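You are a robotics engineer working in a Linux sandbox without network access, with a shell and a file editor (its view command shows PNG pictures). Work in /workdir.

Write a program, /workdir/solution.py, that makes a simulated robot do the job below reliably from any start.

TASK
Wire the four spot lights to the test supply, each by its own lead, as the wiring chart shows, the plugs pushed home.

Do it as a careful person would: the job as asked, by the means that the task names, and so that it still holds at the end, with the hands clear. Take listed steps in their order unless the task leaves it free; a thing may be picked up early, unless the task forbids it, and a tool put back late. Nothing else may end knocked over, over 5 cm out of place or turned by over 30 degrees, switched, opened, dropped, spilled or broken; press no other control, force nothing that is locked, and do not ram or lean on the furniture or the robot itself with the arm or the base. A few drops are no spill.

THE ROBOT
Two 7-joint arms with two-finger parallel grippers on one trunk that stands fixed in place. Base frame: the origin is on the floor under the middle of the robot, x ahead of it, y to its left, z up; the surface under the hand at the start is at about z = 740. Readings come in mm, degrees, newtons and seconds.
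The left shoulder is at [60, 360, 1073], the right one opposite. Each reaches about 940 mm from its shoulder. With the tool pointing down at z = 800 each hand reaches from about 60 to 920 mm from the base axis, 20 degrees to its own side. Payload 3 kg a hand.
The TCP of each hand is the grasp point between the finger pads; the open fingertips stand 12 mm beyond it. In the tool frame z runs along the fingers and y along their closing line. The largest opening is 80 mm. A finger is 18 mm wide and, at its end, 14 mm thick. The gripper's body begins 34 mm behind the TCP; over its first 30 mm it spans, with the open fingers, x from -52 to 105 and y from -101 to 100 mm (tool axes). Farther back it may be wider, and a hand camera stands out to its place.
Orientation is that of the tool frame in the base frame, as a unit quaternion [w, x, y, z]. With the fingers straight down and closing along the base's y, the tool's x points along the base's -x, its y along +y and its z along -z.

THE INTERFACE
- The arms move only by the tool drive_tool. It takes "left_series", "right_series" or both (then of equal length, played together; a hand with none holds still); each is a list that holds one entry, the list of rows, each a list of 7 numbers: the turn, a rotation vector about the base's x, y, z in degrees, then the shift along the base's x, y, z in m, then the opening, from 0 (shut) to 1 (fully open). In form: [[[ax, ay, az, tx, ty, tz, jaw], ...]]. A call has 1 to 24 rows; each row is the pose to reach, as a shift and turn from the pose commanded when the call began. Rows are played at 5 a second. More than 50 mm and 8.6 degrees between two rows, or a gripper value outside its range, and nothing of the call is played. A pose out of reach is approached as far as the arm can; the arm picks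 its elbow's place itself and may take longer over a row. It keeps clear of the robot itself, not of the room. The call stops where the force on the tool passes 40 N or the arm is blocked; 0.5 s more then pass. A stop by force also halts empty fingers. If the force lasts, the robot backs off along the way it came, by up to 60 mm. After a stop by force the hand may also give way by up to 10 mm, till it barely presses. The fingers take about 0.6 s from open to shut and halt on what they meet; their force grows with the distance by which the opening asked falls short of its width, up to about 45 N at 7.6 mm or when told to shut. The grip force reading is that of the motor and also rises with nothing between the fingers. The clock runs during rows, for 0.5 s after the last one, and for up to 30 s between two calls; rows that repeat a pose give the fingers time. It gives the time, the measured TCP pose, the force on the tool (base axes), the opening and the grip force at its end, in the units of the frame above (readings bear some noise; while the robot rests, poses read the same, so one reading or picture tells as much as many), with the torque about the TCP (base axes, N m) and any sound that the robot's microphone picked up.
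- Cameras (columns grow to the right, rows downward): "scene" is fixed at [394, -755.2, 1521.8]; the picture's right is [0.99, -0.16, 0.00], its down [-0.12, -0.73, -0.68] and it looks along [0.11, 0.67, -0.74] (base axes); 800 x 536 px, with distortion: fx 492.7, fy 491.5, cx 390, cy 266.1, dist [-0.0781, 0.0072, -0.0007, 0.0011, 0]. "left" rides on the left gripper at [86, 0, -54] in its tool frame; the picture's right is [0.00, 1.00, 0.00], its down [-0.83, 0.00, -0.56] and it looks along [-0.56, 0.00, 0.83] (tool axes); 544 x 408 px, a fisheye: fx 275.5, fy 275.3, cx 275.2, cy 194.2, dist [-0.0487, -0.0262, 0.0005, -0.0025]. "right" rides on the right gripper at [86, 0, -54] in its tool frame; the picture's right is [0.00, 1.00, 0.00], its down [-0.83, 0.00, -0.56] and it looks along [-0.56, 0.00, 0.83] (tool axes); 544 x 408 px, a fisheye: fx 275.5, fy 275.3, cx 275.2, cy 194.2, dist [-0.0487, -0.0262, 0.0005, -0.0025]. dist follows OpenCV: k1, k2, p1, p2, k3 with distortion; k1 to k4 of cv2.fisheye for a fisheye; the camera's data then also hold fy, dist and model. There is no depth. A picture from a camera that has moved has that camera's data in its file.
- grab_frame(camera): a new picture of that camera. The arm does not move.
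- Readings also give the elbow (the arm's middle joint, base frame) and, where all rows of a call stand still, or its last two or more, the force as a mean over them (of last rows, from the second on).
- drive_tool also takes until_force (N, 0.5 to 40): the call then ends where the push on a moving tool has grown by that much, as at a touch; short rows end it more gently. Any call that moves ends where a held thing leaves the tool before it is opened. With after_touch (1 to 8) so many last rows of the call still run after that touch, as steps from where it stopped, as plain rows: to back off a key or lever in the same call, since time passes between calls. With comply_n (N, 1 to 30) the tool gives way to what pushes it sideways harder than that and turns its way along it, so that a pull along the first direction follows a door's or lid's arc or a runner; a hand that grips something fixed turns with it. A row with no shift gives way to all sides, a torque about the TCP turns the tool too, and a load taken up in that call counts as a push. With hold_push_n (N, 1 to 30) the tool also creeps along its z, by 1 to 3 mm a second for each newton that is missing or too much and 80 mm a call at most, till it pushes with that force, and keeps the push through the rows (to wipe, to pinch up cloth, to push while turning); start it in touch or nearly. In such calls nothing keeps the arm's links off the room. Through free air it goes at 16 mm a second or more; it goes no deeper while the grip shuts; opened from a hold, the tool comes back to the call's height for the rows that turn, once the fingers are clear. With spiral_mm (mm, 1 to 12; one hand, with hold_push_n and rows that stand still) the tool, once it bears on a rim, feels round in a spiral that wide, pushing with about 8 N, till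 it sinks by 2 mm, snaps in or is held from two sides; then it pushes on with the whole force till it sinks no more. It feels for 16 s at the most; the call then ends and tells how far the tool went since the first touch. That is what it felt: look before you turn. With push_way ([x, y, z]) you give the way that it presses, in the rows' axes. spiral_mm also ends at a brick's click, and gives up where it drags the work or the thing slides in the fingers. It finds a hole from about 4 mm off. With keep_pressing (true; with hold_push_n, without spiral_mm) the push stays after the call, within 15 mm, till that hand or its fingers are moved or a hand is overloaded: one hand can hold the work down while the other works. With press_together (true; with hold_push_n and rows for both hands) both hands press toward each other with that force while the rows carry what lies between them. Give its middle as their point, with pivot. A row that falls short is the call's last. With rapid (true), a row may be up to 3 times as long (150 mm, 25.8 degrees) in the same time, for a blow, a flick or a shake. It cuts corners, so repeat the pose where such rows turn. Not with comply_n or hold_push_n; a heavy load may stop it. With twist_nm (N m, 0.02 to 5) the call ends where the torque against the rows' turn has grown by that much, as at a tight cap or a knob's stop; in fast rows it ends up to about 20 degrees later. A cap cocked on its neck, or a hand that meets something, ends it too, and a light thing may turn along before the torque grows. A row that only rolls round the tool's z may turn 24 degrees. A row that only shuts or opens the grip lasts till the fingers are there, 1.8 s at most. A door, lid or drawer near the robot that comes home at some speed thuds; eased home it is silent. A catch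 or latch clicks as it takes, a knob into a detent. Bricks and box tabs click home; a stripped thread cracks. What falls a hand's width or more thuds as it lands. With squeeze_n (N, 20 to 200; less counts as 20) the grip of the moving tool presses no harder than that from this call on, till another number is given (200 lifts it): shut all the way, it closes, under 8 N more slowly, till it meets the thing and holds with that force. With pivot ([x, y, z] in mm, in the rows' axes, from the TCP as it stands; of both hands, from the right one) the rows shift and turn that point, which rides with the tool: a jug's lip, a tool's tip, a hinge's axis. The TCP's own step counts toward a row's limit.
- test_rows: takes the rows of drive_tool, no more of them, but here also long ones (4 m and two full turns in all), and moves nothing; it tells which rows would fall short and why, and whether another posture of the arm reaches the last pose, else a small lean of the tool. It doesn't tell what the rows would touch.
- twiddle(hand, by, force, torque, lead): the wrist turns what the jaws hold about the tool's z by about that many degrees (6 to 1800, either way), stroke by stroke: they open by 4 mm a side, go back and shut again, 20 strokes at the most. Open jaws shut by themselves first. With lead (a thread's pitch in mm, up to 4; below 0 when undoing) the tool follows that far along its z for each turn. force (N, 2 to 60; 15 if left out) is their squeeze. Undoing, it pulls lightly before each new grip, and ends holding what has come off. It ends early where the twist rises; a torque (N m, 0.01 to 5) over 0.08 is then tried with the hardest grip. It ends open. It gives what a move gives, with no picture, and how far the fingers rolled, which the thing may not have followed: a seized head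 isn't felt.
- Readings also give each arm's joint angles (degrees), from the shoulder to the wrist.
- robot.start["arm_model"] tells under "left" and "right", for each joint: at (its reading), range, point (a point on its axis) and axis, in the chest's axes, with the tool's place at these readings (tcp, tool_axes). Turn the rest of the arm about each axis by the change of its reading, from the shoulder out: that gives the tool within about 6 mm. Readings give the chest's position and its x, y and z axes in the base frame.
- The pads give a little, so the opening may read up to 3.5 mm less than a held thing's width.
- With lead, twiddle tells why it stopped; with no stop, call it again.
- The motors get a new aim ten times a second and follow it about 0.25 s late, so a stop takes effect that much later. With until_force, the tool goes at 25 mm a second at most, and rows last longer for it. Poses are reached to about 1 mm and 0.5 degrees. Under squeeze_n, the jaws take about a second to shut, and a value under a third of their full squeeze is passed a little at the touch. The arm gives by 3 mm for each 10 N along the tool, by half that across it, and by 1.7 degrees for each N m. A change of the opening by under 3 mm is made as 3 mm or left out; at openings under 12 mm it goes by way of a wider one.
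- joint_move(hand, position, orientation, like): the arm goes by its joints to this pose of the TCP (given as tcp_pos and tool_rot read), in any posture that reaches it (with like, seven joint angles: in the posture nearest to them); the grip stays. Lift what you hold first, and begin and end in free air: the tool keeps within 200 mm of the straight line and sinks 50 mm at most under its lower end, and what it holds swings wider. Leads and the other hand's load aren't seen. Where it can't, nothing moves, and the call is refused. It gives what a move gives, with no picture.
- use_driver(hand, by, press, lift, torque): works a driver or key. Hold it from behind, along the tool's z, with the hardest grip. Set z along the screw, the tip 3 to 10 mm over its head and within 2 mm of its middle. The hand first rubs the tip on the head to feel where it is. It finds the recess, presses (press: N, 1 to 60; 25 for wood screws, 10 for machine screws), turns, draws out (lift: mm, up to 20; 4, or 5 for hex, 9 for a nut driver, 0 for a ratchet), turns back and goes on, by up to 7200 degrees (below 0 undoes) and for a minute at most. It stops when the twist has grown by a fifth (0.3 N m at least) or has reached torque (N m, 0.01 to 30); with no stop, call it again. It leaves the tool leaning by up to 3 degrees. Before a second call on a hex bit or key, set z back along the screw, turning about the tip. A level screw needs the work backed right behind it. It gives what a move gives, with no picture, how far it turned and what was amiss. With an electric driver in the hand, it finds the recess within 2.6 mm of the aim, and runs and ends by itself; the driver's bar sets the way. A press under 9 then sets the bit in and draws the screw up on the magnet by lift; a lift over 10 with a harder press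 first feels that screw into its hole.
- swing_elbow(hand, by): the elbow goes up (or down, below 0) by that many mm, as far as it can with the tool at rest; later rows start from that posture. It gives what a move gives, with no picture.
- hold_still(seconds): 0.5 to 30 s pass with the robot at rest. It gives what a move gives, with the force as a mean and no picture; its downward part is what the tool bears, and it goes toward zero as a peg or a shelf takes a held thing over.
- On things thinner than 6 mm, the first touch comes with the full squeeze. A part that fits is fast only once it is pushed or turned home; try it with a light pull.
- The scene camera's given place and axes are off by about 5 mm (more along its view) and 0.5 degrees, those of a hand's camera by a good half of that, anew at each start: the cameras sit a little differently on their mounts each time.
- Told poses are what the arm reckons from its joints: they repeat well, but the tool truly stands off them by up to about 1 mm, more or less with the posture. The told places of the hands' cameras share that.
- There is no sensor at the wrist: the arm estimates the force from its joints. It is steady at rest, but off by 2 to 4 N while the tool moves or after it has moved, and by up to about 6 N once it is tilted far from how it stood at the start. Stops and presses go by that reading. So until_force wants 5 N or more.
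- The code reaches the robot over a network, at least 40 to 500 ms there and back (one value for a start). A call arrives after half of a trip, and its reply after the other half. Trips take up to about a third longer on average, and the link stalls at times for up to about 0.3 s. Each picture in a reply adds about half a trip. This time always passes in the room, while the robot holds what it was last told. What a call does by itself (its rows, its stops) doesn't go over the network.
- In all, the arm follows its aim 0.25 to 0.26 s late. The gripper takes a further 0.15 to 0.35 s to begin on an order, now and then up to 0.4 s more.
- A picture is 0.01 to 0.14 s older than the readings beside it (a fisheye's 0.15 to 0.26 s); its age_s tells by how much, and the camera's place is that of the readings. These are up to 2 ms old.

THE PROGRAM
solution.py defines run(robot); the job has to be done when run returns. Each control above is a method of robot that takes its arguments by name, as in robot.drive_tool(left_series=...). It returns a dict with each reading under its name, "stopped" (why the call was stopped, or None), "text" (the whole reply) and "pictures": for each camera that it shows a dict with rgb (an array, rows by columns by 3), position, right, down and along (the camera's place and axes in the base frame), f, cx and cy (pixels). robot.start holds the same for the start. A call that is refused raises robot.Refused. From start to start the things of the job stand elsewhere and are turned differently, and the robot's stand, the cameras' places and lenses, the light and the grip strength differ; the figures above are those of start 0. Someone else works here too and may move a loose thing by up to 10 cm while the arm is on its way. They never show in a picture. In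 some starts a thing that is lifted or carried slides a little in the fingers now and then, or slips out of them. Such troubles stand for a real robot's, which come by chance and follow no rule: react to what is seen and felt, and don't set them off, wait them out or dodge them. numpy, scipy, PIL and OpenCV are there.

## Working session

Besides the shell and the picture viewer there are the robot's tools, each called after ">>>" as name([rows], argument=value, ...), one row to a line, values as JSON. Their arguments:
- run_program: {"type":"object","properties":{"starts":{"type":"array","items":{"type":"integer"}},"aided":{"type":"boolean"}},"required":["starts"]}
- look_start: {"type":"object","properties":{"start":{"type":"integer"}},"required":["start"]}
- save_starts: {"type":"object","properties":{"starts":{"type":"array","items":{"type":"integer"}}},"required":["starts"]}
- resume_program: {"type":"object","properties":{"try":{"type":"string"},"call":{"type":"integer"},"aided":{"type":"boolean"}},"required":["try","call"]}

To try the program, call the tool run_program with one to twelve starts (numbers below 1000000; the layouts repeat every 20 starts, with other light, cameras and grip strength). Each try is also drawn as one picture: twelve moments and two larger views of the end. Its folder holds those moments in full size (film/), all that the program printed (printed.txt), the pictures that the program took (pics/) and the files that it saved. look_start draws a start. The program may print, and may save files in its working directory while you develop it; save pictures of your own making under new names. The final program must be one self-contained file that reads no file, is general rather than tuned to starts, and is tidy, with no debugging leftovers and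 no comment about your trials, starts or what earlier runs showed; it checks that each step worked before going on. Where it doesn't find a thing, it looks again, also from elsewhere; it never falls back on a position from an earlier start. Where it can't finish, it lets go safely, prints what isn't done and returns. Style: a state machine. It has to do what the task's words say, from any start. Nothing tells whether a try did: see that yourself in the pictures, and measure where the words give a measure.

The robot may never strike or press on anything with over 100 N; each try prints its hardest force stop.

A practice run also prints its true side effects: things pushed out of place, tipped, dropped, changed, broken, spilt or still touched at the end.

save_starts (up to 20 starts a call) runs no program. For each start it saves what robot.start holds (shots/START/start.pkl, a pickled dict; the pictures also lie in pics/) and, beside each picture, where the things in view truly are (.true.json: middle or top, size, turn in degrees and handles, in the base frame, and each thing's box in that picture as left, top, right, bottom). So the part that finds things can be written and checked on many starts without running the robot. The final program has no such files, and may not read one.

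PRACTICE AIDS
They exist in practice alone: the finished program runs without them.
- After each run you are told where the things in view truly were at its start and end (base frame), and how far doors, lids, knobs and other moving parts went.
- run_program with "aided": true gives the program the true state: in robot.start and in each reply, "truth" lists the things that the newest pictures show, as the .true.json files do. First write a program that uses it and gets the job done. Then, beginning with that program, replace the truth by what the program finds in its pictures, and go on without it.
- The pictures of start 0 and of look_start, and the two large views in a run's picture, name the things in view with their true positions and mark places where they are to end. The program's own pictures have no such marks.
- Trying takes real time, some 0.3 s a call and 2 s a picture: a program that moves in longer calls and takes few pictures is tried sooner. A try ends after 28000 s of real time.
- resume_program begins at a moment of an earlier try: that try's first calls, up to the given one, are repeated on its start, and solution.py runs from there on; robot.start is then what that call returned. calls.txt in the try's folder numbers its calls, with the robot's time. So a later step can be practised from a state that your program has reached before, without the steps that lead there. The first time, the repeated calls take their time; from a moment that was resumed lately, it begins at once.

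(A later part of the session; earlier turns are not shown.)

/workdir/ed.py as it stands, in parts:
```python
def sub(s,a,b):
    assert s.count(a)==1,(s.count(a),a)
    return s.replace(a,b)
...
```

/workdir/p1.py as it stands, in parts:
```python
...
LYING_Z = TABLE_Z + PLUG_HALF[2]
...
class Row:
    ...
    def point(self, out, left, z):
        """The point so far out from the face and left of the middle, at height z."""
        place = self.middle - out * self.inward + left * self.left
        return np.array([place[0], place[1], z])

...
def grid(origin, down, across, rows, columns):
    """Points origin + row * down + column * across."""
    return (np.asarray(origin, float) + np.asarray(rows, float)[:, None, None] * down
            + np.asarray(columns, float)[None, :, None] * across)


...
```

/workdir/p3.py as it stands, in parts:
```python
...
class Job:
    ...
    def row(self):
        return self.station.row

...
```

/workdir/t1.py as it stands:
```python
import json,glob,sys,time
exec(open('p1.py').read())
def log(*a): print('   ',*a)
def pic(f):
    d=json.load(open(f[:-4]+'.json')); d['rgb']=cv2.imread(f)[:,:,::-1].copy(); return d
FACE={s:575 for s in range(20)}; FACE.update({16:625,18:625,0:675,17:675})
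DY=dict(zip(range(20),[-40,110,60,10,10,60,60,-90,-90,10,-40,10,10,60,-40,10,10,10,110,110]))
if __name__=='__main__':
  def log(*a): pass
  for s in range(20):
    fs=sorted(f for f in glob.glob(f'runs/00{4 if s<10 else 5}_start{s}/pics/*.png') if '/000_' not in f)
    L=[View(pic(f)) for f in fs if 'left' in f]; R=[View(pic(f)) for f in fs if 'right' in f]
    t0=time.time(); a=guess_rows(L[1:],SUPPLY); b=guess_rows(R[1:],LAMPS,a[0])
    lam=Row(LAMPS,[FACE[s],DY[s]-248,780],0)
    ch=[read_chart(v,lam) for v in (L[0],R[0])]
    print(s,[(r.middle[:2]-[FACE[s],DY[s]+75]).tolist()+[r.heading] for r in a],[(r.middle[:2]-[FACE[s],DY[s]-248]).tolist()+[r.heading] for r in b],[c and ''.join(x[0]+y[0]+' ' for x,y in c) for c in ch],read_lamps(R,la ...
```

```bash
cd /workdir && cat p2.py
```

```text
# ---------------------------------------------------------------- hands

class Setback(Exception):
    """A step did not work out."""


# The tool's place, the heading of its camera side, and how far its fingers lean that way.
Pose = namedtuple("Pose", "position heading tilt")


SHOULDER = np.array([60.0, 360.0, 1073.0])
CAMERA = np.array([86.0, 0.0, -54.0])
WRIST_TO_TCP = 210.0

# Nearer to the shoulder than the easy reach, the wrist makes the elbow leave its place.
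LEAST_REACH = 255.0
EASY_REACH = 325.0

# The headings that the left wrist can take; the right one's are mirrored.
MID_HEADING = 100.0
HEADING_SWING = 135.0

TOUCH_FORCE = 8.0
PULL_FORCE = 14.0
LIGHT_SQUEEZE = 20.0
FULL_SQUEEZE = 200.0


def tool_axes(pose):
    return attitude(pose.heading, pose.tilt) * [1.0, -1.0, -1.0]


def shifted(pose, shift):
    return pose._replace(position=pose.position + shift)


def raised(pose, z):
    return pose._replace(position=np.array([*pose.position[:2], z]))


def between(start, end, step):
    """Poses from start (left out) to end, at most a step and 7.5 degrees apart."""
    turn = np.hypot(end.heading - start.heading, end.tilt - start.tilt)
    count = max(1, int(np.ceil(max(np.linalg.norm(end.position - start.position) / step, turn / 7.5))))
    return [Pose(*(a + (b - a) * k / count for a, b in zip(start, end))) for k in range(1, count + 1)]


class Hand:
    """One arm with its gripper and camera. side is +1 for the left and -1 for the right."""

    def __init__(self, robot, name):
        self.robot = robot
        self.name = name
        self.side = 1 if name == "left" else -1
        self.shoulder = SHOULDER * [1.0, self.side, 1.0]
        self.mount = np.zeros(6)
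        self.opening = 80.0
        self.take(robot.start)

    def take(self, reply):
        """Take over the readings of a reply."""
        self.reply = reply
        self.position = np.array(reply[self.name + "_tcp_pos"], float)
        self.axes = Rotation.from_quat(np.roll(reply[self.name + "_tool_rot"], -1)).as_matrix()
        self.aim = self.position, Rotation.from_matrix(self.axes)
        self.gap = reply[self.name + "_finger_gap"]
        self.joints = np.array(reply[self.name + "_joint angles"], float)
        self.elbow = np.array(reply[self.name + "_elbow"], float)
        heading = wrap(np.degrees(np.arctan2(self.axes[0, 1], -self.axes[1, 1])), 110.0 * self.side)
        self.pose = Pose(self.position, heading, np.degrees(np.arcsin(self.axes[2, 0])))

    def heard(self, sound):
        return any(sound in line for line in self.reply["text"].splitlines() if line.startswith("heard"))

    def is_at(self, pose):
        askew = Rotation.from_matrix(self.axes.T @ tool_axes(pose)).magnitude()
        return np.linalg.norm(self.position - pose.position) < 3.5 and askew < np.radians(2.5)

    def reach(self, pose):
        """How far the wrist is from the shoulder in a pose."""
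        return np.linalg.norm(pose.position - WRIST_TO_TCP * tool_axes(pose)[:, 2] - self.shoulder)

    def can_take(self, pose):
        """Whether a pose is within the turn of the wrist and the fold of the elbow."""
        return abs(pose.heading - MID_HEADING * self.side) <= HEADING_SWING and self.reach(pose) > LEAST_REACH

    def drive(self, rows, **options):
        rows = [[*map(float, row), float(self.opening / 80.0)] for row in rows]
        self.take(self.robot.drive_tool(**{self.name + "_series": [rows]}, **options))
        trace(self, options)  #DBG

    def move(self, *stations, step=40.0, **options):
        """Go through the stations; tells whether the last one was reached without a stop."""
        path = [pose for start, end in zip((self.pose, *stations), stations) for pose in between(start, end, step)]
        for first in range(0, len(path), 24):
            part = path[first:first + 24]
            place, turn = self.aim
            self.drive([[*(Rotation.from_matrix(tool_axes(pose)) * turn.inv()).as_rotvec(degrees=True),
                         *(pose.position - place) / 1000.0] for pose in part], **options)
            if self.reply["stopped"] or not self.is_at(part[-1]):
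                return False
            self.aim = (self.position + part[-1].position) / 2.0, self.aim[1]
        return True

    def go(self, *stations, **options):
        if not self.move(*stations, **options):
            raise Setback(f"the {self.name} hand did not get through")

    def grip(self, opening, **options):
        """Set the fingers' opening with the tool at rest."""
        self.opening = opening
        aim = self.aim
        self.drive([[0.0] * 6] * 2, **options)
        if not self.reply["stopped"]:
            self.aim = aim

    def at_ease(self):
        """Whether the elbow stands well out to its side and the wrist has not flipped over."""
        outside = self.side * np.cross(self.position - self.shoulder, self.elbow - self.shoulder)[2] > 0.0
        return outside and 44.0 < self.joints[1] < 80.0 and self.joints[5] > 8.0 and abs(self.joints[4]) < 110.0

    def travel(self, pose):
        """Go to a pose high in free air and arrive at ease, if need be by a move of the joints.

        With the elbow out, neither the shoulder nor the wrist comes near the straight pose in which it winds up.
        """
        ahead, aside, _ = pose.position - self.shoulder
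        swing = -self.side * np.degrees(np.arctan2(aside, ahead))
        easy = np.array([swing - 100.0, 58.0, 108.0, 150.0, -68.0, 85.0, swing + self.side * pose.heading - 125.0])
        if self.joints[5] < 8.0 or abs(self.joints[4]) > 140.0:
            self.move(self.pose._replace(position=pose.position))
        elif self.move(pose) and self.at_ease():
            return
        if self.reply["stopped"] and "force" in self.reply["stopped"]:
            raise Setback(f"the {self.name} hand met something")
        turn = np.roll(Rotation.from_matrix(tool_axes(pose)).as_quat(), 1)
        self.take(self.robot.joint_move(hand=self.name, position=pose.position.tolist(),
                                        orientation=turn.tolist(), like=easy.tolist()))
        trace(self, "joint_move")  #DBG
        if not self.is_at(pose):
            self.go(pose)

    def look(self):
        reply = self.robot.grab_frame(camera=self.name)
        shot(self, reply)  #DBG
        return View(reply["pictures"][self.name], self.mount)
```

```bash
cd /workdir && cat p3.py
```

```text
# ---------------------------------------------------------------- grasps

# An upright block on the table: half is half of its length and width.
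Box = namedtuple("Box", "centre heading half top")

# A way to hold a plug: the tool's turn from the plug's heading, its tilt, the plug's centre in
# the tool frame, the opening to come with, the gap once shut, and how much it is disliked.
Hold = namedtuple("Hold", "turn tilt centre opening gap cost")
Grasp = namedtuple("Grasp", "cost plug hold pose")

# A plug in the fingers: its centre in the tool frame, and the tool's tilt at which it is level.
Held = namedtuple("Held", "centre level")

WORK_TILT = 20.0
HOVER = 45.0
CARRY_Z = SOCKET_Z + 32.0
FREE_Z = TABLE_Z + 145.0
HIGH_Z = TABLE_Z + 205.0

# The gaps of fingers that have shut on a plug's body, and on its pin or its relief.
BODY_GAP = 11.5, 15.0
THIN_GAP = 1.0, 9.0


def by_the_sides(turn, ahead, below, gap, cost):
    centre = np.array([ahead, 0.0, -below]) @ tool_axes(Pose(None, 0.0, WORK_TILT))
    return Hold(turn, WORK_TILT, tuple(centre), 25.0, gap, cost)


# Holds that leave the pin free: low or above the neighbouring cables, forward or farther back.
PLUGGING = [by_the_sides(0.0, ahead, below, BODY_GAP, cost + more)
            for ahead, cost in ((4.5, 0.0), (11.0, 1.5)) for below, more in ((10.0, 0.0), (13.5, 1.0))]

# Holds for moving a plug to a better place. Pinched by its ends, above the pin and the relief,
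# it can be taken from the very foot of a housing, where the hand is too wide for any other hold.
MOVING = ([Hold(turn + skew, tilt, (0.0, 0.0, 15.9), 38.0, (24.0, 29.5), 1.0 + abs(tilt) / 12.0 + (skew / 7.0) ** 2)
           for turn in (-90.0, 90.0) for skew in (-15.0, -7.0, 0.0, 7.0, 15.0) for tilt in (-22, 20, 30, 41, 47)]
          + [by_the_sides(turn, ahead, 11.0, BODY_GAP, 2.0 + abs(ahead) / 8.0)
             for turn in (0.0, 180.0) for ahead in (-8.0, 0.0, 8.0)]
          + [by_the_sides(0.0, 26.0, 10.0, THIN_GAP, 5.0), by_the_sides(180.0, -18.0, 10.0, THIN_GAP, 5.0)])


def hand_points(opening):
    """Points on the outside of the fingers, the gripper's body and the camera, in the tool frame."""
    fingers = [(x, side * (opening / 2.0 + y), z) for side in (-1, 1) for x in (-9, 0, 9)
               for y, z in ((0, 12), (7, 12), (14, 12), (14, 0), (26, -8), (26, -22))]
    body = [(side * x, y, z) for side in (-1, 1) for x, z in ((21, -35), (32, -65), (32, -100))
            for y in np.linspace(-102, 102, 18)]
    camera = [(x, y, z) for y in (-22, -11, 0, 11, 22)
              for x, z in ((-53, -41), (-53, -88), (79, -60), (90, -55), (101, -50), (114, -68))]
    return np.array(fingers + body + camera, float)


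def clearance(points, boxes):
    """The least distance of the points from the boxes."""
    return min(np.maximum((abs((points - box.centre) @ attitude(box.heading))[:, :2] - box.half).max(1),
                          points[:, 2] - box.top).min() for box in boxes)


def holding_pose(centre, held, heading, tilt):
    """The pose that brings a point of the tool frame to a centre."""
    return Pose(centre - tool_axes(Pose(None, heading, tilt)) @ held, heading, tilt)


def backed(pose, distance):
    """The pose drawn back along the fingers."""
    return shifted(pose, -distance * tool_axes(pose)[:, 2])


def room_at(pose, opening, boxes):
    """The hand's least distance from the boxes on its way in to a pose."""
    outline = hand_points(opening) @ tool_axes(pose).T
    return clearance(np.vstack([backed(pose, back).position + outline for back in (0.0, 10.0, HOVER)]), boxes)


def lead_cost(plug, hold, pose):
    """How much other leads hamper a grasp: on the fingers' tracks, between the fingers or over the plug's nose."""
    view, axes = plug.view, tool_axes(pose)
    others = foreign(view, plug.colour)
    track = np.arange(hold.gap[1] / 2.0 + 1.0, hold.opening / 2.0 + 14.0, 2.0)
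    tips = grid(pose.position + 12.0 * axes[:, 2], axes[:, 0], axes[:, 1], range(-9, 10, 2), np.r_[track, -track])
    on_tracks = view.sample(others, tips) * (0.15 + ramp(tips[..., 2] - TABLE_Z, 8.0, 4.0))
    top = plug.centre + 9.0 * UP
    middle = pose.position + axes[:, 2] * (top - pose.position)[2] / axes[2, 2]
    jaws = grid(middle, along(pose.heading), axes[:, 1], range(-12, 13), np.linspace(-0.7, 0.7, 11) * hold.gap[1])
    nose = grid(top, along(plug.heading), along(plug.heading + 90.0), range(25), [-4, 0, 4])
    return (50.0 * on_tracks.mean() + 60.0 * view.sample(others, jaws).mean()
            + 40.0 * view.sample(others, nose).mean() * (hold in PLUGGING))


def plan_grasps(plug, holds, boxes, hand):
    """The grasps of a plug that keep clear of the boxes, each with its cost."""
    grasps = []
    for hold in holds:
        heading = wrap(plug.heading + hold.turn, MID_HEADING * hand.side)
        pose = holding_pose(plug.centre, hold.centre, heading, hold.tilt)
        hover, room = backed(pose, HOVER), room_at(pose, hold.opening, boxes)
        if room > 2.0 and hand.can_take(hover):
            strain = tool_axes(pose)[0, 2] + 9.0 * (hand.reach(hover) < EASY_REACH)
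            cost = hold.cost + strain + lead_cost(plug, hold, pose) + 0.6 * max(0.0, 7.0 - room)
            grasps.append(Grasp(cost, plug, hold, pose))
    return grasps


def free_spots(views, row, start, anchor, tried):
    """Places for a plug, best first.

    They are bare, near the row and the start but not on a place already tried, and no farther
    from the lead's anchor than the start, since a stretched lead draws its plug back.
    """
    outs, lefts = np.arange(70.0, 330.0, 2.0), row.local(start)[1] + np.arange(-170.0, 171.0, 2.0)
    points = grid(row.point(0.0, 0.0, TABLE_Z + 4.0), -row.inward, row.left, outs, lefts)
    way = np.linalg.norm(points - start, axis=2)
    taken = np.max([view.sample(sure, points) for view in views for sure in view.colours.values()], axis=0)
    taken[way < 16.0] = 0.0
    taken += 0.15 * ~np.any([view.shows(points) for view in views], axis=0)
    stretch = np.linalg.norm(points - anchor, axis=2) - np.linalg.norm(start - anchor)
    cost = (12.0 * cv2.blur(taken, (27, 29)) + 12.0 * cv2.blur(taken, (25, 11))
            + 0.006 * outs[:, None] + 0.008 * way + 0.05 * np.maximum(stretch, 0.0)
            + sum(1.5 * (np.linalg.norm(points - place, axis=2) < 30.0) for place in (start, *tried)))
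    usable = np.flatnonzero((outs > 120.0) & (outs < 290.0))[::3]
    return points[usable, ::3].reshape(-1, 3)[np.argsort(cost[usable, ::3], axis=None)] + 7.0 * UP


# ---------------------------------------------------------------- the job

class State(Enum):
    NEXT_ROUND = auto()
    SURVEY = auto()
    READ_CHART = auto()
    CLEAR = auto()
    CHOOSE = auto()
    APPROACH = auto()
    GRASP = auto()
    SET_DOWN = auto()
    CARRY = auto()
    INSERT = auto()
    RELEASE = auto()
    VERIFY = auto()
    RECOVER = auto()
    FINISH = auto()
    DONE = auto()


MAX_PICKS = 12
MAX_SETBACKS = 30
MAX_PROUD = 2.3

# From where the plugs are sought: out from the row, outward from its middle, the tool's turn.
LOOKOUTS = [(170.0, 0.0, 90.0), (170.0, -110.0, 90.0), (170.0, 110.0, 90.0), (90.0, 0.0, 180.0), (230.0, 0.0, 150.0)]


class Station:
    """A hand and the row of sockets that it serves."""

    def __init__(self, name, hand, housing, scan):
        self.name = name
        self.hand = hand
        self.housing = housing
        self.scan = scan
        self.row = None
        self.pictures = []
        self.sockets = {}
        self.seated = set()
        self.picks = Counter()
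        self.failed = defaultdict(list)
        self.spots = defaultdict(list)

    def open_leads(self):
        return [colour for colour in self.sockets if colour not in self.seated and self.picks[colour] < MAX_PICKS]

    def housing_box(self):
        row, housing = self.row, self.housing
        half = housing.depth / 2.0, row.offsets[0] + housing.overhang
        return Box(row.point(-half[0], 0.0, 0.0), row.heading, half, TABLE_Z + housing.height)

    def plug_boxes(self):
        return [Box(self.row.sockets[self.sockets[colour]] - 17.0 * self.row.inward, self.row.heading,
                    (17.0, 7.0), SOCKET_Z + 7.0) for colour in self.seated]


class Job:
    """The state machine. The agenda lists rounds of work, each for one station."""

    def __init__(self, robot):
        self.robot = robot
        self.supply = Station("supply", Hand(robot, "left"), SUPPLY, (40.0, 170.0))
        self.lamps = Station("lamp", Hand(robot, "right"), LAMPS, (-330.0, -200.0))
        self.agenda = [(self.supply, State.SURVEY), (self.lamps, State.SURVEY), (self.lamps, State.READ_CHART),
                       (self.lamps, State.CLEAR), (self.supply, State.CHOOSE), (self.lamps, State.CHOOSE),
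                       (self.lamps, State.VERIFY), (self.supply, State.VERIFY)]
        self.station, self.other, self.round = self.lamps, self.supply, State.NEXT_ROUND
        self.tries = 0
        self.setbacks = 0
        self.failed_in = None
        self.views = []
        self.plugs = []
        self.laid = None
        self.in_the_way = False
        self.plan = None
        self.held = None

    @property
    def hand(self):
        return self.station.hand

    @property
    def row(self):
        return self.station.row

    def run(self):
        state = State.NEXT_ROUND
        while state is not State.DONE:
            log("==", state.name, self.station.name, self.plan and self.plan.plug.colour)  #DBG
            try:
                state = getattr(self, state.name.lower())()
            except (Setback, self.robot.Refused) as setback:
                log("!! SETBACK in", state.name, setback)  #DBG
                print(f"{state.name.lower()}: {setback}")
                self.setbacks += 1
                self.failed_in = state
                state = State.RECOVER if self.setbacks < MAX_SETBACKS else State.FINISH

    # ------------------------------------------------------------ states

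    def next_round(self):
        if not self.agenda:
            return State.FINISH
        if self.agenda[0][0] is not self.station:
            self.park(self.hand)
            self.station, self.other = self.other, self.station
        self.round = self.agenda.pop(0)[1]
        self.tries = 0
        return self.round

    def survey(self):
        """Find the station's sockets, first from afar and then closely from several sides."""
        station, hand, side = self.station, self.hand, self.hand.side
        self.tries += 1
        if self.tries > 4:
            return State.FINISH
        x, outward = ((480.0, 0.0), (400.0, -50.0), (520.0, 90.0), (450.0, -130.0))[self.tries - 1]
        views = [self.look_from(Pose(np.array([x, y + side * outward, TABLE_Z + 180.0]), side * 180.0, -10.0))
                 for y in station.scan]
        guesses = guess_rows(views, station.housing, self.other.row)
        if not guesses:
            raise Setback(f"no {station.name} sockets in sight")
        row = guesses[0]
        aside = 0.45 * side * row.offsets[0]
        close = [self.look_from(Pose(row.point(70.0, left, TABLE_Z + 130.0), row.heading + side * 180.0, -15.0))
                 for left in (-aside, aside)]
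        if not any(np.linalg.norm(guess.middle - row.middle) < 20.0 for guess in guess_rows(close, station.housing)):
            raise Setback(f"the {station.name} sockets are not where they seemed")
        for left, height, turn, tilt in ((0.0, 140.0, 90.0, 15.0), (aside, 95.0, 0.0, 30.0), (-aside, 95.0, 0.0, 30.0)):
            close.append(self.look_from(Pose(row.point(135.0, left, TABLE_Z + height), row.heading + side * turn, tilt)))
        fit = calibrate([view.picture for view in close], row)
        if fit is None:
            raise Setback(f"the views of the {station.name} sockets disagree")
        station.row, hand.mount = fit
        station.pictures = [view.picture for view in views + close[:2]]
        hand.travel(Pose(row.point(135.0, 0.0, HIGH_Z), row.heading + side * 90.0, 10.0))
        return State.NEXT_ROUND

    def read_chart(self):
        """Tell from the chart and the lamps which socket each end of each lead belongs in."""
        hand, row = self.hand, self.row
        self.tries += 1
        if self.tries > 4:
            return State.FINISH
        out, left = ((95.0, 140.0), (120.0, 60.0), (70.0, 200.0), (130.0, -20.0))[self.tries - 1]
        view = self.look_from(Pose(row.point(out, left, TABLE_Z + 280.0), row.heading + hand.side * 180.0, -40.0))
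        self.station.pictures.append(view.picture)
        chart = read_chart(view, row)
        finishes = read_lamps([View(picture, hand.mount) for picture in self.station.pictures], row)
        if chart is None or finishes is None:
            raise Setback("the chart or the lamps could not be read")
        for output, (colour, finish) in enumerate(chart):
            self.supply.sockets[colour] = output
            self.lamps.sockets[colour] = finishes.index(finish)
        log("chart", chart, finishes)  #DBG
        return State.NEXT_ROUND

    def clear(self):
        """Move plugs away from the foot of the lamps, where their leads could push them into a gap."""
        plugs = [plug for plug in self.search() if self.row.local(plug.centre)[0] < 35.0]
        self.plan, self.in_the_way = self.best_grasp(plugs, MOVING), True
        return State.APPROACH if self.plan else State.NEXT_ROUND

    def choose(self):
        """Choose the plug just laid down, or else the one nearest the sockets, whose lead sweeps over no other.

        A plug that has been handled again and again waits for the others. One that would end up
        beneath the chosen lead is moved away first.
        """
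        station, row, colours = self.station, self.row, self.station.open_leads()
        if not colours:
            return State.NEXT_ROUND
        plugs = sorted(self.search(), key=lambda plug: (station.picks[plug.colour] // 4, plug.colour != self.laid,
                                                        row.local(plug.centre)[0]))
        self.in_the_way = False
        grasps = [grasp for grasp in map(self.grasp_for, plugs) if grasp]
        if not grasps:
            station.picks.update(3 * colours)
            raise Setback("no plug in sight can be taken")
        chosen = min(grasps, key=lambda grasp: max(grasp.cost, 12.0))
        socket = row.sockets[station.sockets[chosen.plug.colour]]
        beneath = [plug for plug in plugs if chosen.hold in PLUGGING and plug is not chosen.plug
                   and row.local(plug.centre)[0] < 100.0 and self.hand.side * (plug.centre - socket) @ row.left < 25.0]
        first = self.best_grasp(beneath, MOVING, 15.0)
        self.plan, self.in_the_way = first or chosen, first is not None
        return State.APPROACH

    def approach(self):
        """Hover over the plug, look again and plan anew; hover again if that asks for another hold."""
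        hand, planned, colour = self.hand, self.plan, self.plan.plug.colour
< truncated lines 318-328 >
...")
        self.plan = self.grasp_for(again[0]) or planned
        if self.plan is planned:
            raise Setback(f"no room at the {colour} plug")
        hold, pose = self.plan.hold, self.plan.pose
        if (hold.tilt, hold.opening) == (planned.hold.tilt, planned.hold.opening) and abs(pose.heading - hover.heading) < 30.0:
            hand.go(backed(pose, 24.0), until_force=TOUCH_FORCE + 2.0)
            return State.GRASP
        if self.station.picks[colour] >= MAX_PICKS:
            raise Setback(f"no steady plan for the {colour} plug")
        return State.APPROACH

    def grasp(self):
        self.take_hold()
        return State.CARRY if self.plan.hold in PLUGGING else State.SET_DOWN

    def set_down(self):
        """Lay the held plug on a free spot."""
        hand, down = self.hand, self.choose_spot()
        lift = max(hand.position[2], down.position[2] + 30.0)
        self.carry_through(raised(hand.pose, lift), raised(down, lift))
        hand.move(down, step=10.0, until_force=TOUCH_FORCE)
        self.laid = self.plan.plug.colour
        self.let_go()
        return self.round

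    def carry(self):
        """Bring the plug in front of its socket and see how it sits in the fingers."""
        hand, row, colour = self.hand, self.row, self.plan.plug.colour
        near = [raised(shifted(self.seat(), -out * row.inward), CARRY_Z) for out in (110.0, 60.0)]
        self.carry_through(raised(hand.pose, CARRY_Z - 25.0), raised(self.above(hand.pose), CARRY_Z), *near)
        seen = measure_held(hand.look(), colour, hand.position + hand.axes @ self.held.centre, hand.pose.heading)
        if seen is None:
            raise Setback(f"the {colour} plug sits badly in the fingers")
        centre, pitch = seen
        self.held = Held((centre - hand.position) @ hand.axes * [1.0, 0.0, 1.0], WORK_TILT - pitch)
        before = shifted(self.seat(), -(PIN_LENGTH + 6.0) * row.inward)
        self.carry_through(raised(before, CARRY_Z), before, step=12.0)
        return State.INSERT

    def insert(self):
        """Push the plug straight home; if the pin bears on the rim, feel for the hole."""
        hand, row, seat = self.hand, self.row, self.seat()
        for force, spiral in ((22.0, 0.0), (25.0, 4.0), (28.0, 8.0)):
            snapped = False
            if spiral:
                hand.drive([[0.0] * 6] * 3, hold_push_n=10.0, spiral_mm=spiral, push_way=row.inward.tolist())
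                snapped = hand.heard("snap")
            short = (seat.position - hand.position) @ row.inward
            hand.move(shifted(hand.pose if spiral else shifted(seat, -short * row.inward), (short + 18.0) * row.inward),
                      step=2.0, until_force=force)
            self.check_grip()
            short = (seat.position - hand.position) @ row.inward
            log("short %.1f" % short)  #DBG
            if snapped or hand.heard("snap") or short < 1.5:
                return State.RELEASE
        raise Setback(f"the {self.plan.plug.colour} plug does not go in")

    def release(self):
        self.station.seated.add(self.plan.plug.colour)
        self.let_go()
        return self.round

    def verify(self):
        """Look at every plug of the station once more, and go back to those that have come out."""
        self.hand.travel(self.lookout(*LOOKOUTS[0]))
        for colour in sorted(self.station.seated, key=self.station.sockets.get):
            state = self.inspect(colour)
            if state:
                return state
        if self.station.open_leads():
            self.agenda = [(self.station, State.CHOOSE), (self.lamps, State.VERIFY), (self.supply, State.VERIFY)]
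        return State.NEXT_ROUND

    def recover(self):
        """Get clear after a setback, laying down what the hand holds, and take the round up again."""
        hand = self.hand
        hand.take(self.robot.hold_still(seconds=0.5))
        if self.plan:
            self.station.failed[self.plan.plug.colour].append(self.plan.hold)
        if self.is_holding() and self.failed_in in (State.CARRY, State.INSERT):
            if self.row.local(hand.position)[0] < 60.0:
                hand.move(shifted(hand.pose, -25.0 * self.row.inward), step=8.0, until_force=PULL_FORCE)
            return State.SET_DOWN
        self.abandon()
        return self.round

    def finish(self):
        for step in (self.abandon, lambda: self.park(self.hand)):
            try:
                step()
            except (Setback, self.robot.Refused) as setback:
                print(setback)
        missing = [f"the {colour} lead at the {station.name}" for station in (self.supply, self.lamps)
                   for colour in HUES if colour not in station.seated]
        print("Not plugged in: " + ", ".join(missing) if missing else "All four lamps are wired as the chart shows.")
        log("END t", self.hand.reply["t"], "setbacks", self.setbacks, dict(self.supply.picks), dict(self.lamps.picks), missing)  #DBG
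        return State.DONE

    # ------------------------------------------------------------ looking

    def look_from(self, pose):
        self.hand.go(pose)
        return self.hand.look()

    def lookout(self, out, outward, turn):
        row, side = self.row, self.hand.side
        place = row.point(out, side * (outward + row.offsets[0] - 75.0), HIGH_Z)
        return Pose(place, row.heading + side * turn, WORK_TILT if turn < 120.0 else 0.0)

    def search(self):
        """Look over the table, from more places if need be, for this station's end of each open lead."""
        hand, row, side = self.hand, self.row, self.hand.side
        area = grid(row.point(0.0, 0.0, LYING_Z + 3.0), -row.inward, side * row.left, np.arange(370), np.arange(-330, 330))
        divide = (self.supply.row.middle + self.lamps.row.middle) / 2.0
        colours = self.station.open_leads()

        def merit(plug):
            outward = side * (plug.centre - divide) @ row.left
            return outward > 0.0 or plug.colour in self.other.seated, plug.misfit < SURE_MISFIT, outward - 2000.0 * plug.misfit

        self.plan, self.views, found = None, [], []
        hand.opening = 25.0
        for place in LOOKOUTS:
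            hand.travel(self.lookout(*place))
            self.views.append(hand.look())
            found += [plug for colour in colours for plug in find_plugs(self.views[-1], colour, area)
                      if row.local(plug.centre)[0] > 4.0]
            self.plugs = distinct(found)
            ends = [max((plug for plug in self.plugs if plug.colour == colour), key=merit, default=None) for colour in colours]
            ends = [plug for plug in ends if plug]
            log("found", [(p.colour, np.round(row.local(p.centre)[:2]).tolist(), round(wrap(p.heading)), round(p.misfit, 2), near_truth(p.colour, p.centre)) for p in self.plugs])  #DBG
            if sum(all(merit(plug)[:2]) for plug in ends) == len(colours):
                break
        return [plug for plug in ends if merit(plug)[0]] or ends

    def inspect(self, colour):
        """Look at a plug in its socket. If it stands proud, take hold of it and return the state that pushes it."""
        hand, row, side, index = self.hand, self.row, self.hand.side, self.station.sockets[colour]
        for out in (50.0, 100.0):
            pose = Pose(row.point(out, row.offsets[index] - side * 50.0, FREE_Z), row.heading + side * 90.0, WORK_TILT)
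            view = self.look_from(pose)
            proud = fit_seated(view, colour, row, index)
            if proud is not None and proud < MAX_PROUD:
                return None
        self.station.seated.discard(colour)
        if proud is None or self.station.picks[colour] >= MAX_PICKS:
            return None
        self.station.picks[colour] += 1
        hold = PLUGGING[0]
        plug = Plug(colour, row.sockets[index] - (PLUG_HALF[0] + proud) * row.inward, row.heading, 0.0, view)
        self.plan = Grasp(0.0, plug, hold, holding_pose(plug.centre, hold.centre, row.heading, hold.tilt))
        hand.opening = hold.opening
        self.hover_over(self.plan.pose)
        self.take_hold()
        return State.INSERT

    # ------------------------------------------------------------ planning

    def obstacles(self, plug):
        """The housings and all other plugs."""
        fixed = [box for station in (self.supply, self.lamps) for box in (station.housing_box(), *station.plug_boxes())]
        half = PLUG_HALF[0] + PIN_LENGTH, PLUG_HALF[1]
        return fixed + [Box(other.centre, other.heading, half, LYING_Z + PLUG_HALF[2])
                        for other in self.plugs if other.colour != plug.colour]

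    def best_grasp(self, plugs, holds, limit=np.inf):
        """The easiest grasp, preferring the hand's present attitude and holds that have not failed."""
        now, grasps = self.hand.pose, []
        for plug in plugs:
            for grasp in plan_grasps(plug, holds, self.obstacles(plug), self.hand):
                change = abs(grasp.pose.heading - now.heading) + 3.0 * abs(grasp.pose.tilt - now.tilt)
                failed = sum(2.0 if hold == grasp.hold else 1.0 for hold in self.station.failed[plug.colour]
                             if hold.tilt == grasp.hold.tilt and abs(hold.turn - grasp.hold.turn) < 45.0)
                dislike = 1.2 * failed + change / (60.0 if self.plan else 300.0)
                grasps.append(grasp._replace(cost=grasp.cost + dislike))
        best = min((grasp for grasp in grasps if grasp.cost < limit), key=lambda grasp: grasp.cost, default=None)
        if best and self.plan: log("plan", best.plug.colour, "cost %.1f" % best.cost, best.hold.turn, best.hold.tilt, np.round(best.hold.centre).tolist())  #DBG
        return best

    def grasp_for(self, plug):
        """A grasp to plug the plug in with, if there is a good one, else one to move it first.

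        The more often the plug has been handled, the less good that grasp has to be.
        """
        if self.in_the_way:
            return self.best_grasp([plug], MOVING)
        limit = 6.0 + self.station.picks[plug.colour]
        return self.best_grasp([plug], PLUGGING, limit) or self.best_grasp([plug], MOVING + PLUGGING)

    def choose_spot(self):
        """The pose that lays the held plug where it is easy to take, pointing to the hand's own side."""
        hand, row, (_, plug, hold, _), side = self.hand, self.row, self.plan, self.hand.side
        heading = wrap(row.heading + side * 95.0 + hold.turn, MID_HEADING * side)
        heading = np.clip(heading, MID_HEADING * side - HEADING_SWING, MID_HEADING * side + HEADING_SWING)
        anchor = self.other.row.sockets[self.other.sockets[plug.colour]] - 40.0 * self.other.row.inward
        boxes, tried = self.obstacles(plug), self.station.spots[plug.colour]
        for spot in free_spots(self.views, row, plug.centre, anchor, tried):
            down = holding_pose(spot, self.held.centre, heading, self.held.level)
            later = holding_pose(spot - 4.0 * UP, PLUGGING[0].centre, row.heading + side * 100.0, WORK_TILT)
            if (min(hand.reach(backed(pose, HOVER)) for pose in (down, later)) > EASY_REACH + 10.0
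                    and min(room_at(down, hold.opening, boxes), room_at(later, PLUGGING[0].opening, boxes)) > 12.0):
                tried.append(spot)
                log("spot", np.round(row.local(spot)).tolist())  #DBG
                return down
        raise Setback(f"no free spot for the {plug.colour} plug")

    def seat(self):
        """The tool's pose when the held plug is home."""
        row = self.row
        centre = row.sockets[self.station.sockets[self.plan.plug.colour]] - PLUG_HALF[0] * row.inward
        return holding_pose(centre, self.held.centre, row.heading, self.held.level)

    # ------------------------------------------------------------ handling

    def above(self, pose):
        """A pose in free air over this one, not so near the robot that the elbow would have to fold too far."""
        out = self.row.local(pose.position)[0] if self.row else 0.0
        return raised(shifted(pose, max(out - 150.0, 0.0) * along(0)), max(FREE_Z, pose.position[2]))

    def hover_over(self, pose):
        """Come down to a hover short of a pose, with the camera in front of the housing."""
        hand, hover = self.hand, backed(pose, HOVER)
        out = self.row.local(hover.position + tool_axes(hover) @ CAMERA)[0]
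        hover = shifted(hover, min(out - 8.0, 0.0) * self.row.inward)
        rise = [self.above(hand.pose)] if hand.position[2] < FREE_Z - 5.0 else []
        hand.go(*rise, self.above(hover))
        hand.go(hover, step=20.0, until_force=TOUCH_FORCE + 2.0)
        return hover

    def take_hold(self):
        """Come down on the plug and shut the fingers, firmly only once they are known to have just the plug."""
        hand, (_, plug, hold, pose) = self.hand, self.plan
        hand.move(pose, step=8.0, until_force=TOUCH_FORCE)
        if np.linalg.norm(hand.position - pose.position) > 4.5:
            raise Setback(f"the fingers did not get down to the {plug.colour} plug")
        for squeeze in (LIGHT_SQUEEZE, FULL_SQUEEZE):
            hand.grip(0.0, squeeze_n=squeeze)
            self.check_grip()
        level = hold.tilt if hold.turn % 180.0 == 0.0 else 0.0
        self.held = Held((plug.centre - hand.position) @ hand.axes * [1.0, 0.0, 1.0], level)

    def is_holding(self):
        return self.held is not None and self.hand.gap > self.plan.hold.gap[0]

    def check_grip(self):
        low, high = self.plan.hold.gap
        if not low < self.hand.gap < high:
            raise Setback(f"the {self.plan.plug.colour} plug is not properly between the fingers")

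    def carry_through(self, *stations, **options):
        """Carry the plug; once its lead is plugged in, stop if that pulls."""
        if self.plan.plug.colour in self.other.seated:
            options["until_force"] = PULL_FORCE
        arrived = self.hand.move(*stations, **options)
        self.check_grip()
        if not arrived:
            raise Setback(f"the {self.plan.plug.colour} plug could not be carried")

    def let_go(self):
        """Open the fingers a little and rise into free air."""
        hand = self.hand
        if self.plan and hand.opening == 0.0:
            hand.grip(max(self.plan.hold.opening, hand.gap + 8.0))
        self.plan = self.held = None
        if hand.position[2] < FREE_Z - 5.0:
            back = backed(hand.pose, 30.0)
            hand.move(back, self.above(back), step=25.0)

    def abandon(self):
        """Lower what the hand holds to the table just where it is, and let go."""
        if self.is_holding():
            self.hand.move(raised(self.hand.pose, self.plan.pose.position[2] + 6.0), step=10.0, until_force=TOUCH_FORCE)
        self.let_go()

    @staticmethod
    def park(hand):
        place = np.array([400.0, 420.0 if hand.side > 0 else -560.0, TABLE_Z + 260.0])
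        hand.travel(Pose(place, hand.side * 90.0, 10.0))


def run(robot):
    Job(robot).run()
```

```bash
cd /workdir && sed -n 312,335p p3.py; cat dbg.py; cat t9.py; cat sm.sh; cat build.py; cat ed.py
```

```text
        self.plan, self.in_the_way = first or chosen, first is not None
        return State.APPROACH

    def approach(self):
        """Hover over the plug, look again and plan anew; hover again if that asks for another hold."""
        hand, planned, colour = self.hand, self.plan, self.plan.plug.colour
        self.station.picks[colour] += 1
        hand.opening = planned.hold.opening
        hover = self.hover_over(planned.pose)
        view = hand.look()
        near = grid(planned.plug.centre + 3.0 * UP, along(0), along(90), np.arange(-60, 61), np.arange(-60, 61))
        seen = [plug for name in HUES for plug in find_plugs(view, name, near) if self.row.local(plug.centre)[0] > 4.0]
        self.plugs = seen + [plug for plug in self.plugs if plug.colour not in {p.colour for p in seen}]
        again = [plug for plug in seen if plug.colour == colour and np.linalg.norm(plug.centre - planned.plug.centre) < 30.0]
        log("hover", [(p.centre.round(1).tolist(), round(wrap(p.heading)), round(p.misfit, 2), (p.centre - planned.plug.centre).round(1).tolist(), near_truth(p.colour, p.centre)) for p in again])  #DBG
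        if not again:
            raise Setback(f"the {colour} plug is not where it was")
        self.plan = self.grasp_for(again[0]) or planned
        if self.plan is planned:
            raise Setback(f"no room at the {colour} plug")
        hold, pose = self.plan.hold, self.plan.pose
        if (hold.tilt, hold.opening) == (planned.hold.tilt, planned.hold.opening) and abs(pose.heading - hover.heading) < 30.0:
            hand.go(backed(pose, 24.0), until_force=TOUCH_FORCE + 2.0)
            return State.GRASP
import time as _time, pickle as _pickle
_T0=_time.time(); _N=[0]; TRUTH={}
np.set_printoptions(linewidth=200,suppress=True,legacy='1.25') if np.__version__[0]=='2' else np.set_printoptions(linewidth=200,suppress=True)
def log(*a):
    with open('log.txt','a') as f: print(*a,file=f)
def trace(h,o):
    r=h.reply; st=r['stopped']
    if st: st='TOUCH' if 'as much as was asked' in st else st[:110]
    ex=[l for l in r['text'].split('\n') if l.startswith(('heard','the '))]
    log('  .%s t%.0f'%(h.name[0],r['t']),h.position.round(1).tolist(),'h%.1f t%.1f'%h.pose[1:],'F',np.round(r[h.name+'_force']).astype(int).tolist(),'g',h.gap,'N%.0f'%r[h.name+'_grip_force'],'j',h.joints.round().astype(int).tolist(),'e%.0f'%(h.side*np.cross(h.position-h.shoulder,r[h.name+'_elbow']-h.shoulder)[2]/np.hypot(*(h.position-h.shoulder)[:2])),o or '',st or '',ex or '')
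def shot(h,r):
    _N[0]+=1; p=r['pictures'][h.name]; T=r.get('truth')
    if T is not None:
        T=T['things'] if isinstance(T,dict) else T; TRUTH['now']=[t for t in T if 'plug' in t['name']]
    with open('v%03d.pkl'%_N[0],'wb') as f: _pickle.dump(dict(picture=p,mount=h.mount,hand=h.name,pos=h.position,axes=h.axes,gap=h.gap,truth=T),f)
    log('  shot',_N[0],h.name)
def near_truth(colour,c):
    P=[t for t in TRUTH.get('now',[]) if t['name'].startswith(colour)]
    if not P: return ''
    t=min(P,key=lambda t:np.linalg.norm(np.array(t['centre'])-c)); return 'T%s%s'%(str((np.array(t['centre'])-c).round(1).tolist()).replace(' ',''),'' if t['tilt']==90 else ' tilt%s'%t['tilt'])
import re,glob,pickle,sys
exec(open('solution.py').read())
def log(*a): pass
from t1 import FACE,DY
from multiprocessing import Pool
def job(a):
    d,n=a; s=int(d.split('start')[1])%20
    p=pickle.load(open(f'{d}/v{n:03d}.pkl','rb')); v=View(p['picture'],p['mount']); side=1 if p['hand']=='left' else -1
    row=Row(SUPPLY,[FACE[s],DY[s]+(75 if side>0 else -248),780],0)
    area=grid(row.point(0,0,750),-row.inward,side*row.left,np.arange(370),np.arange(-330,430))
    return [(d[5:],n,c,round(q.misfit,2),(q.centre[:2]-[FACE[s],DY[s]]).round().tolist()) for c in HUES for q in find_plugs(v,c,area) if q.centre[0]<FACE[s]-4]
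J=[(f'runs/{a.split(":")[0]}',int(n)) for a in sys.argv[1:] for n in a.split(':')[1].split(',')]
for r in Pool(2).map(job,J): print(r[0][:2] if r else '',*[(x[2][0],)+x[3:] for x in r])
#!/bin/bash
# sm.sh RUN : one line summary + setbacks per start
for d in runs/$1_start*; do echo "$(basename $d): $(grep '^END' $d/log.txt | sed -e "s/'//g" | cut -c1-200)"; grep -n -E '^!!|pop' $d/log.txt | cut -c1-150 | head -${2:-6}; done
import sys
dbg=len(sys.argv)>1 and sys.argv[1]=='dbg'
parts=sys.argv[2:] or ['p1.py','p2.py','p3.py']
s=''.join(open(f).read() for f in parts)
if dbg: s+='\n\n'+open('dbg.py').read()
else: s=''.join(l for l in s.splitlines(True) if '#DBG' not in l)
open('solution.py','w').write(s); compile(s,'solution.py','exec'); print(len(s.splitlines()),'lines')
def sub(s,a,b):
    assert s.count(a)==1,(s.count(a),a)
    return s.replace(a,b)
def between(s,a,b,new):
    i=s.index(a); j=s.index(b,i); return s[:i]+new+s[j:]
```

```bash
cd /workdir && python3 t9.py 017_start124:25 016_start116:30 2>&1 | tail -30; cat pk.py; ls runs | tail -20
```

```text
('017_start124', 25) ('r', 0.16, [-160.0, 22.0]) ('y', 0.15, [-188.0, 160.0]) ('g', 0.3, [-117.0, 422.0]) ('b', 0.18, [-128.0, 108.0])
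('016_start116', 30) ('r', 0.24, [-126.0, 456.0]) ('y', 0.15, [-267.0, 86.0]) ('g', 0.15, [-169.0, 69.0]) ('b', 0.12, [-86.0, 191.0])
import sys,pickle,cv2,numpy as np
# pk.py DIR scale cols n...  -> v/a.png
d,sc,cols=sys.argv[1],float(sys.argv[2]),int(sys.argv[3]); ims=[]
for n in sys.argv[4:]:
    dd=d
    if ':' in n: dd,n=n.split(':')
    im=pickle.load(open(f'runs/{dd}/v{int(n):03d}.pkl','rb'))['picture']['rgb'][:,:,::-1]
    im=np.clip(im.astype(float)*130/np.median(im),0,255).astype(np.uint8)
    im=cv2.resize(im,None,fx=sc,fy=sc,interpolation=cv2.INTER_CUBIC if sc>1 else cv2.INTER_AREA); cv2.putText(im,dd[4:]+' '+n,(4,16),0,0.5,(0,255,255),1); ims.append(im)
H,W=ims[0].shape[:2]; M=np.zeros((H*((len(ims)+cols-1)//cols),W*cols,3),np.uint8)
for k,i in enumerate(ims): M[k//cols*H:k//cols*H+H,k%cols*W:k%cols*W+W]=i
cv2.imwrite('v/a.png',M)
013_start46
013_start52
013_start54
013_start87
014_start1
015_start1
016_start102
016_start105
016_start109
016_start110
016_start113
016_start116
017_start118
017_start124
017_start125
017_start127
017_start130
017_start131
017_start132
017_start136
```

```bash
cd /workdir && python3 pk.py 017_start124 1.5 2 25 016_start116:30
```

```text
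(no output)
```

View /workdir/v/a.png

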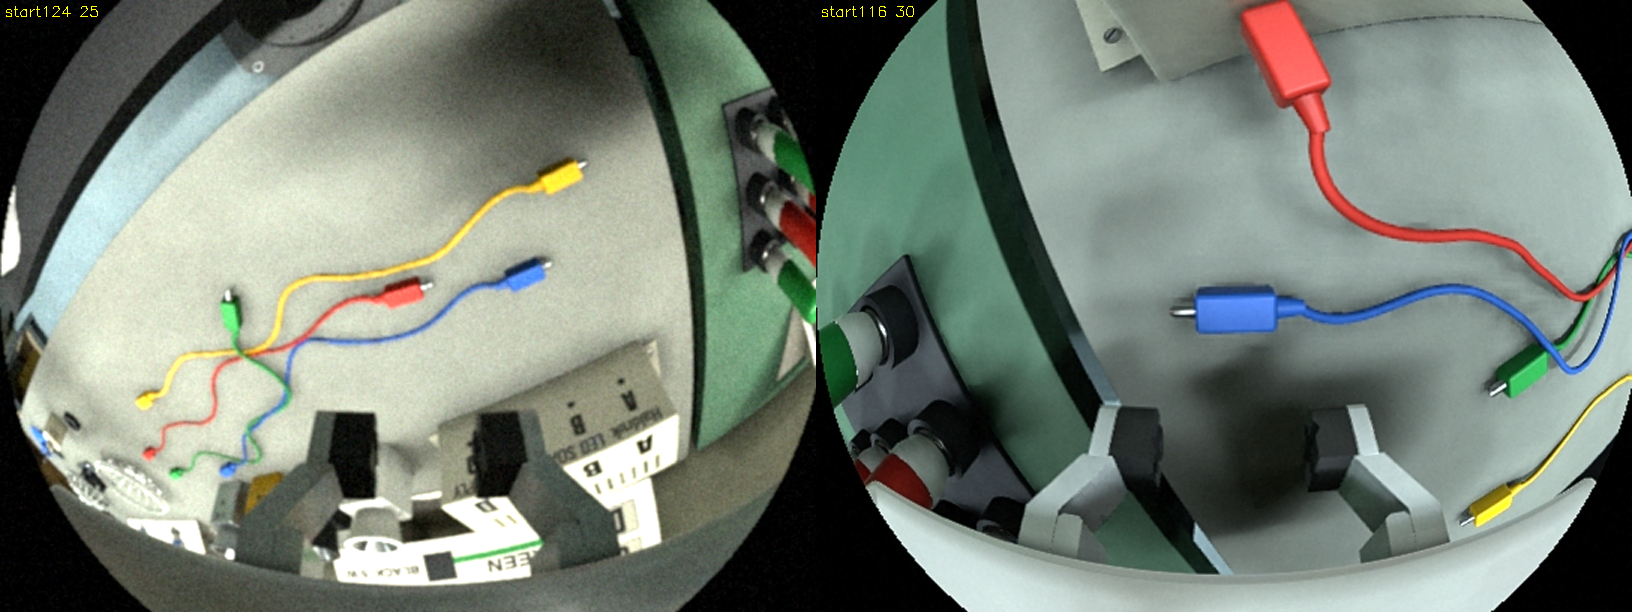

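```bash
cd /workdir && python3 - <<'E'
from ed import *
s=open('p3.py').read()
s=sub(s,"""        area = grid(row.point(0.0, 0.0, LYING_Z + 3.0), -row.inward, side * row.left, np.arange(370), np.arange(-330, 330))
""","""        area = grid(row.point(0.0, 0.0, LYING_Z + 3.0), -row.inward, side * row.left,
                    np.arange(370), np.arange(-330, row.offsets[0] + SEARCH_MARGIN))
""")
s=sub(s,"MAX_PROUD = 2.3\n","MAX_PROUD = 2.3\n\n# How far beyond the outermost socket plugs are sought.\nSEARCH_MARGIN = 175.0\n")
s=sub(s,"        self.laid = self.plan.plug.colour\n","        self.laid = None if self.in_the_way else self.plan.plug.colour\n")
open('p3.py','w').write(s)
E
python3 build.py dbg
```

```text
1215 lines
```

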